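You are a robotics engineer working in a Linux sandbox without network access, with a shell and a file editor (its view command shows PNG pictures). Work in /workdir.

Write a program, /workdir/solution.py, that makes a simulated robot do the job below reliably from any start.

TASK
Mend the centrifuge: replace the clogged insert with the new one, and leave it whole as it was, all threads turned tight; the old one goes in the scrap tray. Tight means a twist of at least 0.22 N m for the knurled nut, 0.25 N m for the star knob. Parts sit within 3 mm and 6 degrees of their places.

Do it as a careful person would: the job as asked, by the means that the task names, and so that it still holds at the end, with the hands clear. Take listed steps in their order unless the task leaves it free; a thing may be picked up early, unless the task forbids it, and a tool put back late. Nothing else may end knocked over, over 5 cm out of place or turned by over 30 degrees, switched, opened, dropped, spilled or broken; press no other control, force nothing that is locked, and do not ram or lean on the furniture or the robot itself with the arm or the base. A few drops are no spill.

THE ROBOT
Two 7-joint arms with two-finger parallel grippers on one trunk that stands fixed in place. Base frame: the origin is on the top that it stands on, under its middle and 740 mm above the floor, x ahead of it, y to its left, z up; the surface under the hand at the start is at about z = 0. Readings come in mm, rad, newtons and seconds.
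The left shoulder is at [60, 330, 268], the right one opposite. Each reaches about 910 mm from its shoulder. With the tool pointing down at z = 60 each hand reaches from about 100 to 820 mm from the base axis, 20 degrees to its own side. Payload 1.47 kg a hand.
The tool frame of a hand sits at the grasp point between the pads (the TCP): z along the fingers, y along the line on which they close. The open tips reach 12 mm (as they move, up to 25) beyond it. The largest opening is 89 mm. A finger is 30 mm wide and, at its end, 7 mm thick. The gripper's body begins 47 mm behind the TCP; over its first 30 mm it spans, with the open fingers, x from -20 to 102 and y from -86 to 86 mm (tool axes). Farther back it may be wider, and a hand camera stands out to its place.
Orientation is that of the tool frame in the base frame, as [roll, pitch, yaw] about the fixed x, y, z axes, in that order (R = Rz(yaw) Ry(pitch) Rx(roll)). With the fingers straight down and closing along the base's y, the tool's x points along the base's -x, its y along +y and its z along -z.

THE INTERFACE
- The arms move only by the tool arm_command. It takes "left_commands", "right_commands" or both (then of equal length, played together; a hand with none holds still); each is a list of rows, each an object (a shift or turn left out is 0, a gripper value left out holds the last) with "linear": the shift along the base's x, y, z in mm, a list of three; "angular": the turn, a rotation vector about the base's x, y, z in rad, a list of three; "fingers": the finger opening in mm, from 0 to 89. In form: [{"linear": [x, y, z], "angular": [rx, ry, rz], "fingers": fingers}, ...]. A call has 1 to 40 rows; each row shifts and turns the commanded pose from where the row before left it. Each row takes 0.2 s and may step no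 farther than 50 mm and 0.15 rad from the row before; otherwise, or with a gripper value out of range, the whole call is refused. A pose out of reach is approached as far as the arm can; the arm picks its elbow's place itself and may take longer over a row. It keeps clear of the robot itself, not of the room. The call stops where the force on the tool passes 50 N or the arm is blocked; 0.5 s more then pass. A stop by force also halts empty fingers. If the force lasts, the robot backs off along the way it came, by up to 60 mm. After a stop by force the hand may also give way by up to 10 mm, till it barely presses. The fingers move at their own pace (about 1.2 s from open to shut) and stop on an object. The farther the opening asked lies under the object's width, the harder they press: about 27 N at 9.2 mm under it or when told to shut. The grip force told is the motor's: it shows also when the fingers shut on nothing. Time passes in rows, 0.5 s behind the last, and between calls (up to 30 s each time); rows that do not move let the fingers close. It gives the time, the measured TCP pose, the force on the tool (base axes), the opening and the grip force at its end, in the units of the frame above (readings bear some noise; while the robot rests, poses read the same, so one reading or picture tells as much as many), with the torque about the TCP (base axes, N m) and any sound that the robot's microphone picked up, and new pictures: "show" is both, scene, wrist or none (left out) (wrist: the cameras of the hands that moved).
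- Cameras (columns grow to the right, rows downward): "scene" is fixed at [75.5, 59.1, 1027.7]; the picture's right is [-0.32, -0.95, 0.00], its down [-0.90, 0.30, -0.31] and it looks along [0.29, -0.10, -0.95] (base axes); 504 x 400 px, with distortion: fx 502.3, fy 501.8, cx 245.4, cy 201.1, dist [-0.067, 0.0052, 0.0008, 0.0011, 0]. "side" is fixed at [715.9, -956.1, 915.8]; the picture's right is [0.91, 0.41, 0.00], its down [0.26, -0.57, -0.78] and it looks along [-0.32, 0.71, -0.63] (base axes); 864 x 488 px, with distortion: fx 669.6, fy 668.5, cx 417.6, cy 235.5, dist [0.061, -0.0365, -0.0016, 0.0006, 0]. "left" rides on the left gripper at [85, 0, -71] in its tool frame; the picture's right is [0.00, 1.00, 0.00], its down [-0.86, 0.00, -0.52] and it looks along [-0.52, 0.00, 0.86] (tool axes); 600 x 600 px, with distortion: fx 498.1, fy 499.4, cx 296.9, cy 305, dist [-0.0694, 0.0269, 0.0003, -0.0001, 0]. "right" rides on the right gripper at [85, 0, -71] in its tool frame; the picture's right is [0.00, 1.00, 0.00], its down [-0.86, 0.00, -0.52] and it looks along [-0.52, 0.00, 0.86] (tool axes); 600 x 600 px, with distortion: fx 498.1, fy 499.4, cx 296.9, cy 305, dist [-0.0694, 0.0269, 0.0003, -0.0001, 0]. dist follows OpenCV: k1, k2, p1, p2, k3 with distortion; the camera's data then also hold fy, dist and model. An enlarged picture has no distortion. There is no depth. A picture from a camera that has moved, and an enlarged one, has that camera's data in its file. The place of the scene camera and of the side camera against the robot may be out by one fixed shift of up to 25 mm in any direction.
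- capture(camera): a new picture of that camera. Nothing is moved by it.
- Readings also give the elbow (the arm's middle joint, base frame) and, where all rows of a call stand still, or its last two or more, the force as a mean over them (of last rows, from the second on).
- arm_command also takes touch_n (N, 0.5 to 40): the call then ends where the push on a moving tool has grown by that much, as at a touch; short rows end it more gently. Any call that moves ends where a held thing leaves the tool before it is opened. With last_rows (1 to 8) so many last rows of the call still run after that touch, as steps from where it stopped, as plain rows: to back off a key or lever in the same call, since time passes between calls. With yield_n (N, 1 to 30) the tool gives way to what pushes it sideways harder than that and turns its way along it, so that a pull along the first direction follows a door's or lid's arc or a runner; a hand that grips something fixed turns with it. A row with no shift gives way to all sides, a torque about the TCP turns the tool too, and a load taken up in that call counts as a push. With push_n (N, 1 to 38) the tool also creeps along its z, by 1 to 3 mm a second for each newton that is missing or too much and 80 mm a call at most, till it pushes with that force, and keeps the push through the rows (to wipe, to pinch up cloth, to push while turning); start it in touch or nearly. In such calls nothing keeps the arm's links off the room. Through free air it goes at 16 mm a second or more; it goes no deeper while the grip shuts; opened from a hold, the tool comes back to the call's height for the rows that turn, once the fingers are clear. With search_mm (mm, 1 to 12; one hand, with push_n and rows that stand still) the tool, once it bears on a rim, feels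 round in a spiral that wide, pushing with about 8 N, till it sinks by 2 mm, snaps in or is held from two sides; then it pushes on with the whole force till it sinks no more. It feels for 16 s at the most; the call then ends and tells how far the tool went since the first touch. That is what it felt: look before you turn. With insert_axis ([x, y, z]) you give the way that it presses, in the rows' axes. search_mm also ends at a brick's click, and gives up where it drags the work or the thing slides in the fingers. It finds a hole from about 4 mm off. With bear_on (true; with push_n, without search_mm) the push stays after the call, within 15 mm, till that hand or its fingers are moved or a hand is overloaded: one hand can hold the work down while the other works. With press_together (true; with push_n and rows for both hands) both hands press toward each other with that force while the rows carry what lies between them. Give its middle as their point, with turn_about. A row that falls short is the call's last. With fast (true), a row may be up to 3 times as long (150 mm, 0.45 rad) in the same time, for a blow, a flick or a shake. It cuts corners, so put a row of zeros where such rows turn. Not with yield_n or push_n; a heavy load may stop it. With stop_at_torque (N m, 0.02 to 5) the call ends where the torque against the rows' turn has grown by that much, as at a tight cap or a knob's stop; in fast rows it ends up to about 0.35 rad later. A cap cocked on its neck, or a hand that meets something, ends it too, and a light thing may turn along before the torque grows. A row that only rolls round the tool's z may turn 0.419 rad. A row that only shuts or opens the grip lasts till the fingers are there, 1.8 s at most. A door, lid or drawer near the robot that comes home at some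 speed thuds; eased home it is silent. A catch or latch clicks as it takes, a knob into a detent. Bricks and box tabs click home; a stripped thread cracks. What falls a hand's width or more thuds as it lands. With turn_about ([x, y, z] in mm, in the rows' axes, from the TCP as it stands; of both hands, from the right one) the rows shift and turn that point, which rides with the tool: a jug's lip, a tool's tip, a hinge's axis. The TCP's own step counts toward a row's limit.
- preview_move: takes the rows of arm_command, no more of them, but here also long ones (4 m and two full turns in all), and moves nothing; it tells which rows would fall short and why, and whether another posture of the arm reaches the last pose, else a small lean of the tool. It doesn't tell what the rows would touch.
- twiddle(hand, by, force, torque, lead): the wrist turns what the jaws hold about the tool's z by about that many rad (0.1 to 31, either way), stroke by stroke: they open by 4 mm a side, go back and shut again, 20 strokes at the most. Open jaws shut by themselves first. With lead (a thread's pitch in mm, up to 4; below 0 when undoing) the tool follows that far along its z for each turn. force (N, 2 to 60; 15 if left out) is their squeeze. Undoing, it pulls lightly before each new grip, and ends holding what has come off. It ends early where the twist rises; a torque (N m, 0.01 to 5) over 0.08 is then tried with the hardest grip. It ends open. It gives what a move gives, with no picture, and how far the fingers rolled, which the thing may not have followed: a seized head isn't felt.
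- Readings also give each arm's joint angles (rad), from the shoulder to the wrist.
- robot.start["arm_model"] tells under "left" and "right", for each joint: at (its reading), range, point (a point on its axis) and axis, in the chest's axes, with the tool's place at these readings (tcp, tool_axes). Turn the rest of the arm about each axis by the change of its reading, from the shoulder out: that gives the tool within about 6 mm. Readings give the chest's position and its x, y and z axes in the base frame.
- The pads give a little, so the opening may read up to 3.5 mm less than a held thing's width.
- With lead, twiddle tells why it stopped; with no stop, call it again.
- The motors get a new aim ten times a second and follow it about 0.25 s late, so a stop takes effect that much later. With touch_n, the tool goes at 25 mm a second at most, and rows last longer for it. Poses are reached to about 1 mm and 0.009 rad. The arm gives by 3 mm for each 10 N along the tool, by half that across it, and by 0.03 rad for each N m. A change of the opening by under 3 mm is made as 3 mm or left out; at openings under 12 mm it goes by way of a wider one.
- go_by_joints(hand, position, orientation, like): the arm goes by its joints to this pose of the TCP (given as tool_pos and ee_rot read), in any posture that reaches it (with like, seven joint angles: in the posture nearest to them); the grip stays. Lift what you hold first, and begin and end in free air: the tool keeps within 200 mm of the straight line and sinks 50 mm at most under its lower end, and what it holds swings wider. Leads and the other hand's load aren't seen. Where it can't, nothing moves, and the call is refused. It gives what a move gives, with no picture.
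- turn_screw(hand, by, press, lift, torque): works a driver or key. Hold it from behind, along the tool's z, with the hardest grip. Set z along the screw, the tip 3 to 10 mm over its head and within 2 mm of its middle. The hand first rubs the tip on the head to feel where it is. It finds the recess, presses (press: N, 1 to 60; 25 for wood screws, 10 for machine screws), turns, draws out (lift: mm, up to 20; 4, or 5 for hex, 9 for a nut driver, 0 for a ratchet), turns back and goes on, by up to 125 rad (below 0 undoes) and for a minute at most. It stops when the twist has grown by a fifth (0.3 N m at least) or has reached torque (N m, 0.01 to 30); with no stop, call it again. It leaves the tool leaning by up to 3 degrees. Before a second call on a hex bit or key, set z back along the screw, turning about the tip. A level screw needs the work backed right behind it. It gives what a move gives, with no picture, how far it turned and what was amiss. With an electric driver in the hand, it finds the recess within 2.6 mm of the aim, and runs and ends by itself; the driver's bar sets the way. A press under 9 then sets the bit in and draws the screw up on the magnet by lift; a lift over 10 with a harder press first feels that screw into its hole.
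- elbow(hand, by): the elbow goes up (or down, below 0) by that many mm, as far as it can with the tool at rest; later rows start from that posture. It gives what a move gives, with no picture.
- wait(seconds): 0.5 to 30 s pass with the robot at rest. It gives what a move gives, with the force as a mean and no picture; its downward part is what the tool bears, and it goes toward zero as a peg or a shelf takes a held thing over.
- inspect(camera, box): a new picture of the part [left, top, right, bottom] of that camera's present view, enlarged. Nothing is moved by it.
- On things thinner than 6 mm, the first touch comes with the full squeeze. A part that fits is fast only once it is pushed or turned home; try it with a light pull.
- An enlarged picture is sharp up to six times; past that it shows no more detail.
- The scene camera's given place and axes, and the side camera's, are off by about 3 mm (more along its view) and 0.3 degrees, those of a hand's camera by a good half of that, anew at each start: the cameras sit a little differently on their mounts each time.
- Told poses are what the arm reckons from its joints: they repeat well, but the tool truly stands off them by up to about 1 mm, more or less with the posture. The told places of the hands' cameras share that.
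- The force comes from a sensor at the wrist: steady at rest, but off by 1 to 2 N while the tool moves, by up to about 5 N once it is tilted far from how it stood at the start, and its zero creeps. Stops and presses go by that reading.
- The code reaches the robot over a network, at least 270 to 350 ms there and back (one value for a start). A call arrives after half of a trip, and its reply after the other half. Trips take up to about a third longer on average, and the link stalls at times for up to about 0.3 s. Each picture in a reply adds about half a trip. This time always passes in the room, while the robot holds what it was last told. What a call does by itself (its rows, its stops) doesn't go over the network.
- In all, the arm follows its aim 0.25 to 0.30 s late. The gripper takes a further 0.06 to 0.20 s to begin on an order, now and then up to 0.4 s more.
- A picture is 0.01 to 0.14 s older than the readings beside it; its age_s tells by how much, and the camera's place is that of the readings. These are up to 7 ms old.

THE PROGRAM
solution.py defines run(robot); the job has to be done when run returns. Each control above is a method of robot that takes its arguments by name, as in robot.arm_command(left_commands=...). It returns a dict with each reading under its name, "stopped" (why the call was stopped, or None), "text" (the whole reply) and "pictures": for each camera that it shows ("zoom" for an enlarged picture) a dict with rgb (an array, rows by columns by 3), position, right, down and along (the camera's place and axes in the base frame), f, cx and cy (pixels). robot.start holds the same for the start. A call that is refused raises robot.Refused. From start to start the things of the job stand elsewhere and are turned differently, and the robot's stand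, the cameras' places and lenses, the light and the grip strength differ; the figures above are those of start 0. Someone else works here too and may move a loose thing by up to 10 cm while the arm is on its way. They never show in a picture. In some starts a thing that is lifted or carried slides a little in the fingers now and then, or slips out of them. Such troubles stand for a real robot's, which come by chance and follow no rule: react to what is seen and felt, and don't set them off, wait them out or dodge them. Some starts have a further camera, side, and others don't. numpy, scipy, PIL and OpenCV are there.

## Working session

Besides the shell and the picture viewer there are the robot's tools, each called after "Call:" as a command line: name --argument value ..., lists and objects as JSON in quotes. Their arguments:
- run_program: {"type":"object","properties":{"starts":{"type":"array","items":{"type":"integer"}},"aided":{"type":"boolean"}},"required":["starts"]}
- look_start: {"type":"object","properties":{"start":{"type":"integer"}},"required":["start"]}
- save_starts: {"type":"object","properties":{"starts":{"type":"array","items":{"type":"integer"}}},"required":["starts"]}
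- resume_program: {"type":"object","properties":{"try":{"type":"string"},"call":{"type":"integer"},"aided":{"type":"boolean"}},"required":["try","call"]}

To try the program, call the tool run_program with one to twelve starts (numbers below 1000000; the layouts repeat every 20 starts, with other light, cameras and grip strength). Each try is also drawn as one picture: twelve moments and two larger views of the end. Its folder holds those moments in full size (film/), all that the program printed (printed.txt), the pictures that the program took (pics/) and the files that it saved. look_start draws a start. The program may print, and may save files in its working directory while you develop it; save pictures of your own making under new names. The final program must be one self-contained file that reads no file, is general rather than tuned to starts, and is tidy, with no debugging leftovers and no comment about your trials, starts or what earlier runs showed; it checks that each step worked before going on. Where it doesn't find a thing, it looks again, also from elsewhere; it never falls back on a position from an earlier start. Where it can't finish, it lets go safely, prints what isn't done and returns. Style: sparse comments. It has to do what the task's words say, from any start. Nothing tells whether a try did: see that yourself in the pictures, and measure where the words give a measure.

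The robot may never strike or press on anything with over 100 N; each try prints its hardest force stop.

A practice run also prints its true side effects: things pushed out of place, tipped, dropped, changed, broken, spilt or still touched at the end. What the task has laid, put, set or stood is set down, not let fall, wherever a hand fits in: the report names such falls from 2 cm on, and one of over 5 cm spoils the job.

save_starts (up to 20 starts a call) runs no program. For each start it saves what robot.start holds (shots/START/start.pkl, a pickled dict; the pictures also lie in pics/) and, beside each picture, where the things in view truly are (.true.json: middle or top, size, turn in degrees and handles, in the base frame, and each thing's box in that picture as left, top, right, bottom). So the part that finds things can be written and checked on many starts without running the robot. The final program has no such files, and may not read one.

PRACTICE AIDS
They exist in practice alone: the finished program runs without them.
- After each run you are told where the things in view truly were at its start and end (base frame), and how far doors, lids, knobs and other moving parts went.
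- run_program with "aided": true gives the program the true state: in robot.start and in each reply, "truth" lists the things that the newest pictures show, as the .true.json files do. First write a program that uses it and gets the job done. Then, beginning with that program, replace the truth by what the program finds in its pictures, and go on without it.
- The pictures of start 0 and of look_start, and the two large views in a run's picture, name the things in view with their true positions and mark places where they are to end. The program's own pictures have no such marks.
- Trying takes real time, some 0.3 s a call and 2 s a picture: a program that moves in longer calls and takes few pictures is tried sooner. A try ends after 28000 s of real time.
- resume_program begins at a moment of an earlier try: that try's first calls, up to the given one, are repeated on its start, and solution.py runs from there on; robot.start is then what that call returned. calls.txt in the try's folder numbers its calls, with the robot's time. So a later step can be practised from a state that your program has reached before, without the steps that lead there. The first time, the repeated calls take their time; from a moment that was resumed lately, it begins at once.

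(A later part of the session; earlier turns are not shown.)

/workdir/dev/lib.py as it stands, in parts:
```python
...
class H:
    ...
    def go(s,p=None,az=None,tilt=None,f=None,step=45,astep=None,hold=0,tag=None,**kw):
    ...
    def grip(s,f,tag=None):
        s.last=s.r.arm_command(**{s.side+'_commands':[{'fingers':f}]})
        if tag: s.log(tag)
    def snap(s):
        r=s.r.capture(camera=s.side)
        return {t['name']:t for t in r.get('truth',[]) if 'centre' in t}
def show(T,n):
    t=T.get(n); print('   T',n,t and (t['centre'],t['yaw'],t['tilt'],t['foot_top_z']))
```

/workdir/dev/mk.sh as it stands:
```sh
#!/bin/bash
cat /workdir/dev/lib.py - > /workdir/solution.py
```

Call:
resume_program --try "009_start0" --call 237 --aided true

```text
start 0: the program ran to its end; ended at 815 s after 110 calls; force stops 0; side effects: spin knob is still touched; picture: runs/010_start0/film.png
truly, at the start (base frame, mm): new insert middle [356.0, 94.0, 27.0], turned 122.0 degrees; outer cover middle [370.0, -50.0, 99.0], turned -90.0 degrees; star knob middle [370.0, -50.0, 180.0], turned -90.0 degrees; scrap tray top [283.0, -279.0, 4.0], turned -51.0 degrees; leaflet middle [618.0, 104.0, 133.0], turned -73.0 degrees; scrap tray middle [283.0, -279.0, 15.0], turned -51.0 degrees
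truly, at the end (base frame, mm): new insert middle [356.0, 94.0, 27.0], turned 122.0 degrees; separator cone middle [370.0, -50.0, 96.0], turned -87.0 degrees; rotor cover middle [370.0, -50.0, 80.0], turned -86.0 degrees; thrust collar middle [370.0, -50.0, 140.0], turned -81.0 degrees; outer cover middle [204.0, -39.0, 71.0], turned -90.0 degrees; knurled nut middle [480.0, -260.0, 7.0], turned 132.0 degrees; star knob middle [370.0, -50.0, 188.0], turned 180.0 degrees; clogged insert middle [370.0, -50.0, 67.0], turned -90.0 degrees; scrap tray top [283.0, -279.0, 4.0], turned -51.0 degrees; leaflet middle [618.0, 104.0, 133.0], turned -73.0 degrees; scrap tray middle [283.0, -279.0, 15.0], turned -51.0 degrees
46.9 [500.3, -172.5, 25.2] az0 F [-0.6, -0.4, 4.7] Tz -0.04 w 28.9 27.0 
! 748.8 [499.1, -172.7, 222.0] az0 F [-0.3, 0.0, -0.5] Tz -0.04 w 28.9 27.1 
! 750.5 [369.2, -51.8, 222.4] az0 F [0.0, -0.3, -0.1] Tz -0.04 w 28.9 27.2 
   T thrust collar ([370.0, -52.0, 203.0], -90.0, 0, [197.0, 209.0])
! 752.0 [372.1, -51.5, 221.8] az0 F [-0.2, 0.0, -0.2] Tz -0.03 w 28.9 27.2 
down 753.8 [371.8, -51.3, 208.7] az0 F [-1.0, 0.5, 0.6] Tz -0.04 w 28.9 26.6 stopped in row 3 (right hand): the force on the tool changed by as much as 
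   T thrust collar ([372.0, -52.0, 190.0], -90.0, 0, [184.0, 196.0])
down 756.7 [369.8, -51.0, 207.4] az0 F [0.5, 1.9, 1.0] Tz -0.03 w 28.9 27.0 stopped in row 2 (right hand): the force on the tool changed by as much as 
   T thrust collar ([370.0, -50.0, 140.0], -81.0, 0, [134.0, 146.0])
! 762.6 [215.8, -121.8, 211.8] az0 F [-0.4, 0.0, 0.2] Tz -0.03 w 62.0 0.0 
grip 766.7 [215.8, -121.6, 152.4] az0 F [-0.4, 0.2, 0.1] Tz -0.03 w 0.0 20.8 
! 770.4 [371.0, -51.7, 354.0] az0 F [-0.3, 0.1, 0.2] Tz -0.03 w 0.0 20.6 
   T outer cover ([204.0, -39.0, 71.0], -90.0, 0, [0.0, 141.0])
down 776.8 [370.3, -51.4, 229.7] az0 F [-0.4, -0.3, 0.4] Tz -0.03 w 0.0 20.9 
! 777.9 [372.1, -52.0, 229.7] az0 F [-0.3, -0.3, 0.4] Tz -0.03 w 0.0 21.0 
down 780.0 [372.3, -51.3, 208.6] az0 F [-0.3, -0.5, 1.1] Tz -0.03 w 0.0 21.4 stopped in row 4 (right hand): the force on the tool changed by as much as 
   T outer cover ([204.0, -39.0, 71.0], -90.0, 0, [0.0, 141.0])
down 782.8 [370.4, -51.3, 208.7] az0 F [-0.3, -0.2, 1.1] Tz -0.02 w 0.0 21.1 stopped in row 2 (right hand): the force on the tool changed by as much as 
   T outer cover ([204.0, -39.0, 71.0], -90.0, 0, [0.0, 141.0])
grip 794.8 [430.0, -202.6, 26.9] az-30 F [0.0, -0.2, 0.5] Tz -0.02 w 42.4 26.4 
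   T star knob ([369.0, -51.0, 214.0], 90.0, 0, [203.0, 225.0])
down 804.1 [371.4, -50.3, 208.2] az0 F [-2.2, 2.5, -0.6] Tz -0.02 w 42.4 26.7 stopped in row 5 (right hand): the force on the tool changed by as much as 
   T star knob ([370.0, -50.0, 193.0], 121.0, 0, [182.0, 204.0])
down 807.0 [370.8, -50.6, 209.2] az0 F [0.9, 1.6, 0.2] Tz -0.02 w 42.4 26.3 stopped in row 2 (right hand): the force on the tool changed by as much as 
   T star knob ([370.0, -51.0, 193.0], 121.0, 0, [182.0, 204.0])
first 811.5 [370.6, -48.8, 204.3] az-300 F [0.8, 7.8, 2.4] Tz -0.01 w 42.4 26.6 
   T star knob ([370.0, -50.0, 188.0], -180.0, 0, [177.0, 199.0])
pull 813.5 [370.5, -48.9, 204.3] az-300 F [3.2, 7.8, -2.0] Tz -0.02 w 42.4 26.3
```

```bash
cd /workdir; D=$(ls -d runs/* | tail -1); head -32 $D/printed.txt | cut -c1-130; tail -1 $D/calls.txt
```

```text
! 606.8 [370.2, -51.7, 207.5] az0 F [-0.1, -0.3, 0.5] Tz -0.03 w 50.1 0.0 
soft 608.2 [369.8, -51.0, 207.7] az0 F [0.1, -0.3, 0.6] Tz -0.03 w 32.8 0.0 
stroke 611.9 [370.3, -51.5, 205.9] az-300 F [-0.3, -0.3, 0.5] Tz -0.03 w 32.8 0.1 
soft 618.5 [369.7, -51.4, 206.5] az0 F [-0.3, 0.0, 0.5] Tz -0.03 w 32.8 0.0 
stroke 622.2 [370.0, -51.6, 204.6] az-300 F [-0.4, 0.0, 0.4] Tz -0.02 w 32.8 0.0 
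soft 628.9 [370.2, -51.2, 204.6] az0 F [-0.3, 0.2, 0.3] Tz -0.03 w 32.8 0.0 
stroke 632.5 [369.8, -50.8, 202.8] az-300 F [-0.1, -0.2, 0.5] Tz -0.02 w 32.8 0.1 
soft 639.1 [370.1, -51.1, 203.4] az0 F [-0.2, -0.1, 0.6] Tz -0.03 w 32.8 0.1 
stroke 642.9 [370.2, -51.2, 201.4] az-300 F [0.0, 0.0, 0.5] Tz -0.04 w 32.8 0.2 
! 648.1 [370.3, -51.5, 201.9] az0 F [-0.3, 0.1, 0.5] Tz -0.03 w 50.1 0.1 
soft 649.5 [370.3, -51.4, 202.0] az0 F [-0.2, 0.2, 0.4] Tz -0.02 w 32.8 0.0 
stroke 653.2 [370.2, -51.4, 200.8] az-300 F [-0.3, -0.1, 0.3] Tz -0.02 w 32.8 0.0 
! 658.4 [370.1, -51.6, 201.0] az0 F [-0.3, 0.2, 0.4] Tz -0.03 w 50.1 0.1 
soft 659.8 [370.2, -51.5, 201.0] az0 F [-0.1, 0.0, 0.1] Tz -0.03 w 32.8 0.2 
stroke 663.6 [369.8, -51.3, 199.5] az-300 F [-0.4, 0.0, 0.5] Tz -0.03 w 32.8 0.1 
! 668.8 [369.5, -51.1, 198.7] az0 F [0.0, 0.3, 0.5] Tz -0.03 w 50.1 0.0 
soft 670.2 [369.7, -51.3, 199.4] az0 F [-0.1, 0.3, 0.2] Tz -0.03 w 32.8 0.0 
stroke 674.1 [370.2, -51.3, 198.0] az-300 F [-0.3, 0.2, 0.4] Tz -0.04 w 32.8 0.1 
! 679.4 [369.9, -51.7, 197.5] az0 F [-0.3, 0.0, 0.4] Tz -0.02 w 50.1 0.0 
soft 680.9 [369.8, -51.5, 197.8] az0 F [-0.2, 0.2, 0.4] Tz -0.03 w 32.8 0.1 
stroke 684.8 [369.8, -51.2, 196.3] az-300 F [-0.1, 0.0, 0.5] Tz -0.03 w 32.8 0.2 
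! 690.0 [370.2, -51.2, 196.2] az0 F [-0.1, 0.2, 0.3] Tz -0.03 w 50.1 0.0 
soft 691.5 [370.2, -51.1, 196.3] az0 F [-0.1, 0.2, 0.4] Tz -0.03 w 32.8 0.1 
stroke 695.1 [370.0, -50.9, 195.3] az-300 F [-0.1, 0.0, 0.5] Tz -0.02 w 32.8 0.1 
! 700.3 [370.3, -51.7, 195.3] az0 F [-0.1, -0.1, 0.1] Tz -0.02 w 50.1 0.0 
soft 701.7 [370.1, -51.7, 195.2] az0 F [-0.1, -0.1, 0.3] Tz -0.02 w 32.8 0.1 
stroke 705.4 [370.3, -51.0, 193.7] az-300 F [-0.1, -0.2, 0.7] Tz -0.02 w 32.8 0.0 
free 711.0 [370.0, -51.7, 193.1] az0 F [-0.4, -0.1, 0.5] Tz -0.03 w 50.1 0.0 
hard 713.0 [370.0, -49.9, 193.8] az0 F [1.3, 4.9, 0.4] Tz -0.02 w 11.6 25.8 
tight 714.9 [369.8, -49.8, 193.9] az-3 F [-0.9, 2.9, 0.6] Tz 0.22 w 11.6 26.7 
tight 716.8 [369.5, -49.9, 193.9] az-6 F [-0.6, 2.8, 0.3] Tz 0.19 w 11.6 27.2 
tight 718.7 [369.3, -49.8, 194.0] az-9 F [-0.8, 3.4, 0.4] Tz 0.16 w 11.6 27.0 
347 814.5 s arm_command
```

```bash
cd /workdir/dev; cat >> lib.py <<'E'
SH={'left':np.array([60,330.]),'right':np.array([60,-330.])}
def radial(side,p):
    d=np.array(p[:2])-SH[side]; return np.degrees(np.arctan2(d[1],d[0]))
E
./mk.sh <<'E'
def run(robot):
    A=H(robot,'right',0); L=H(robot,'left',0)
    T={t['name']:t for t in robot.start['truth'] if 'centre' in t}
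    C=np.array(T['outer cover']['centre'][:2]+[0]); N=np.array(T['new insert']['centre'][:2]+[0])
    L.go([400,480,420],az=40); L.go([207,734,420],az=100,tag='L')
    A.go([A.c[0],A.c[1],420]); A.go(az=-135)
    def top(xy,z=420):
        az=radial('right',xy)-180
        d=np.array([np.cos(np.radians(az)),np.sin(np.radians(az))])
        A.go([*(np.array(xy)+36*d),z],az=az,tilt=-31,hold=2); A.snap()
    top([400,C[1]-280]); top([C[0]-20,C[1]-60]); top([min(C[0],320)-20,C[1]+140])
    robot.capture(camera='scene')
    r=radial('right',C)
    A.go(C+[0,0,300],az=r-180,tilt=0); A.go(C+[0,0,250])
    for a in(-300,-180,-60):
        A.go(az=r+a,hold=2); A.snap()
    A.go(C+[0,0,300])
    T=A.snap(); 
    spots=[np.array([C[0]+20,C[1]-150,0]),N]
    P=N
    for k in range(4):
        az=radial('right',P)-180 if k%2==0 else -90
        A.go(P+[0,0,260],az=az,f=89); T=A.snap(); show(T,'new insert')
        A.go(P+[0,0,130]); T=A.snap(); show(T,'new insert')
        if 'new insert' not in T or T['new insert']['tilt']>5: break
        P=np.array(T['new insert']['centre'][:2]+[0]); A.go(P+[0,0,100]); A.go(P+[0,0,38],step=15); A.grip(0,'grip%d'%k); show(A.snap(),'new insert')
        A.go(P+[0,0,260]); show(A.snap(),'new insert')
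        P=spots[k%2]; A.go(P+[0,0,260],az=radial('right',P)-180 if k%2 else -90); show(A.snap(),'new insert')
        A.go(P+[0,0,60]); show(A.snap(),'new insert'); A.go(P+[0,0,33],step=8,touch_n=4); A.grip(89); A.go(P+[0,0,260])
E
```

```text
(no output)
```

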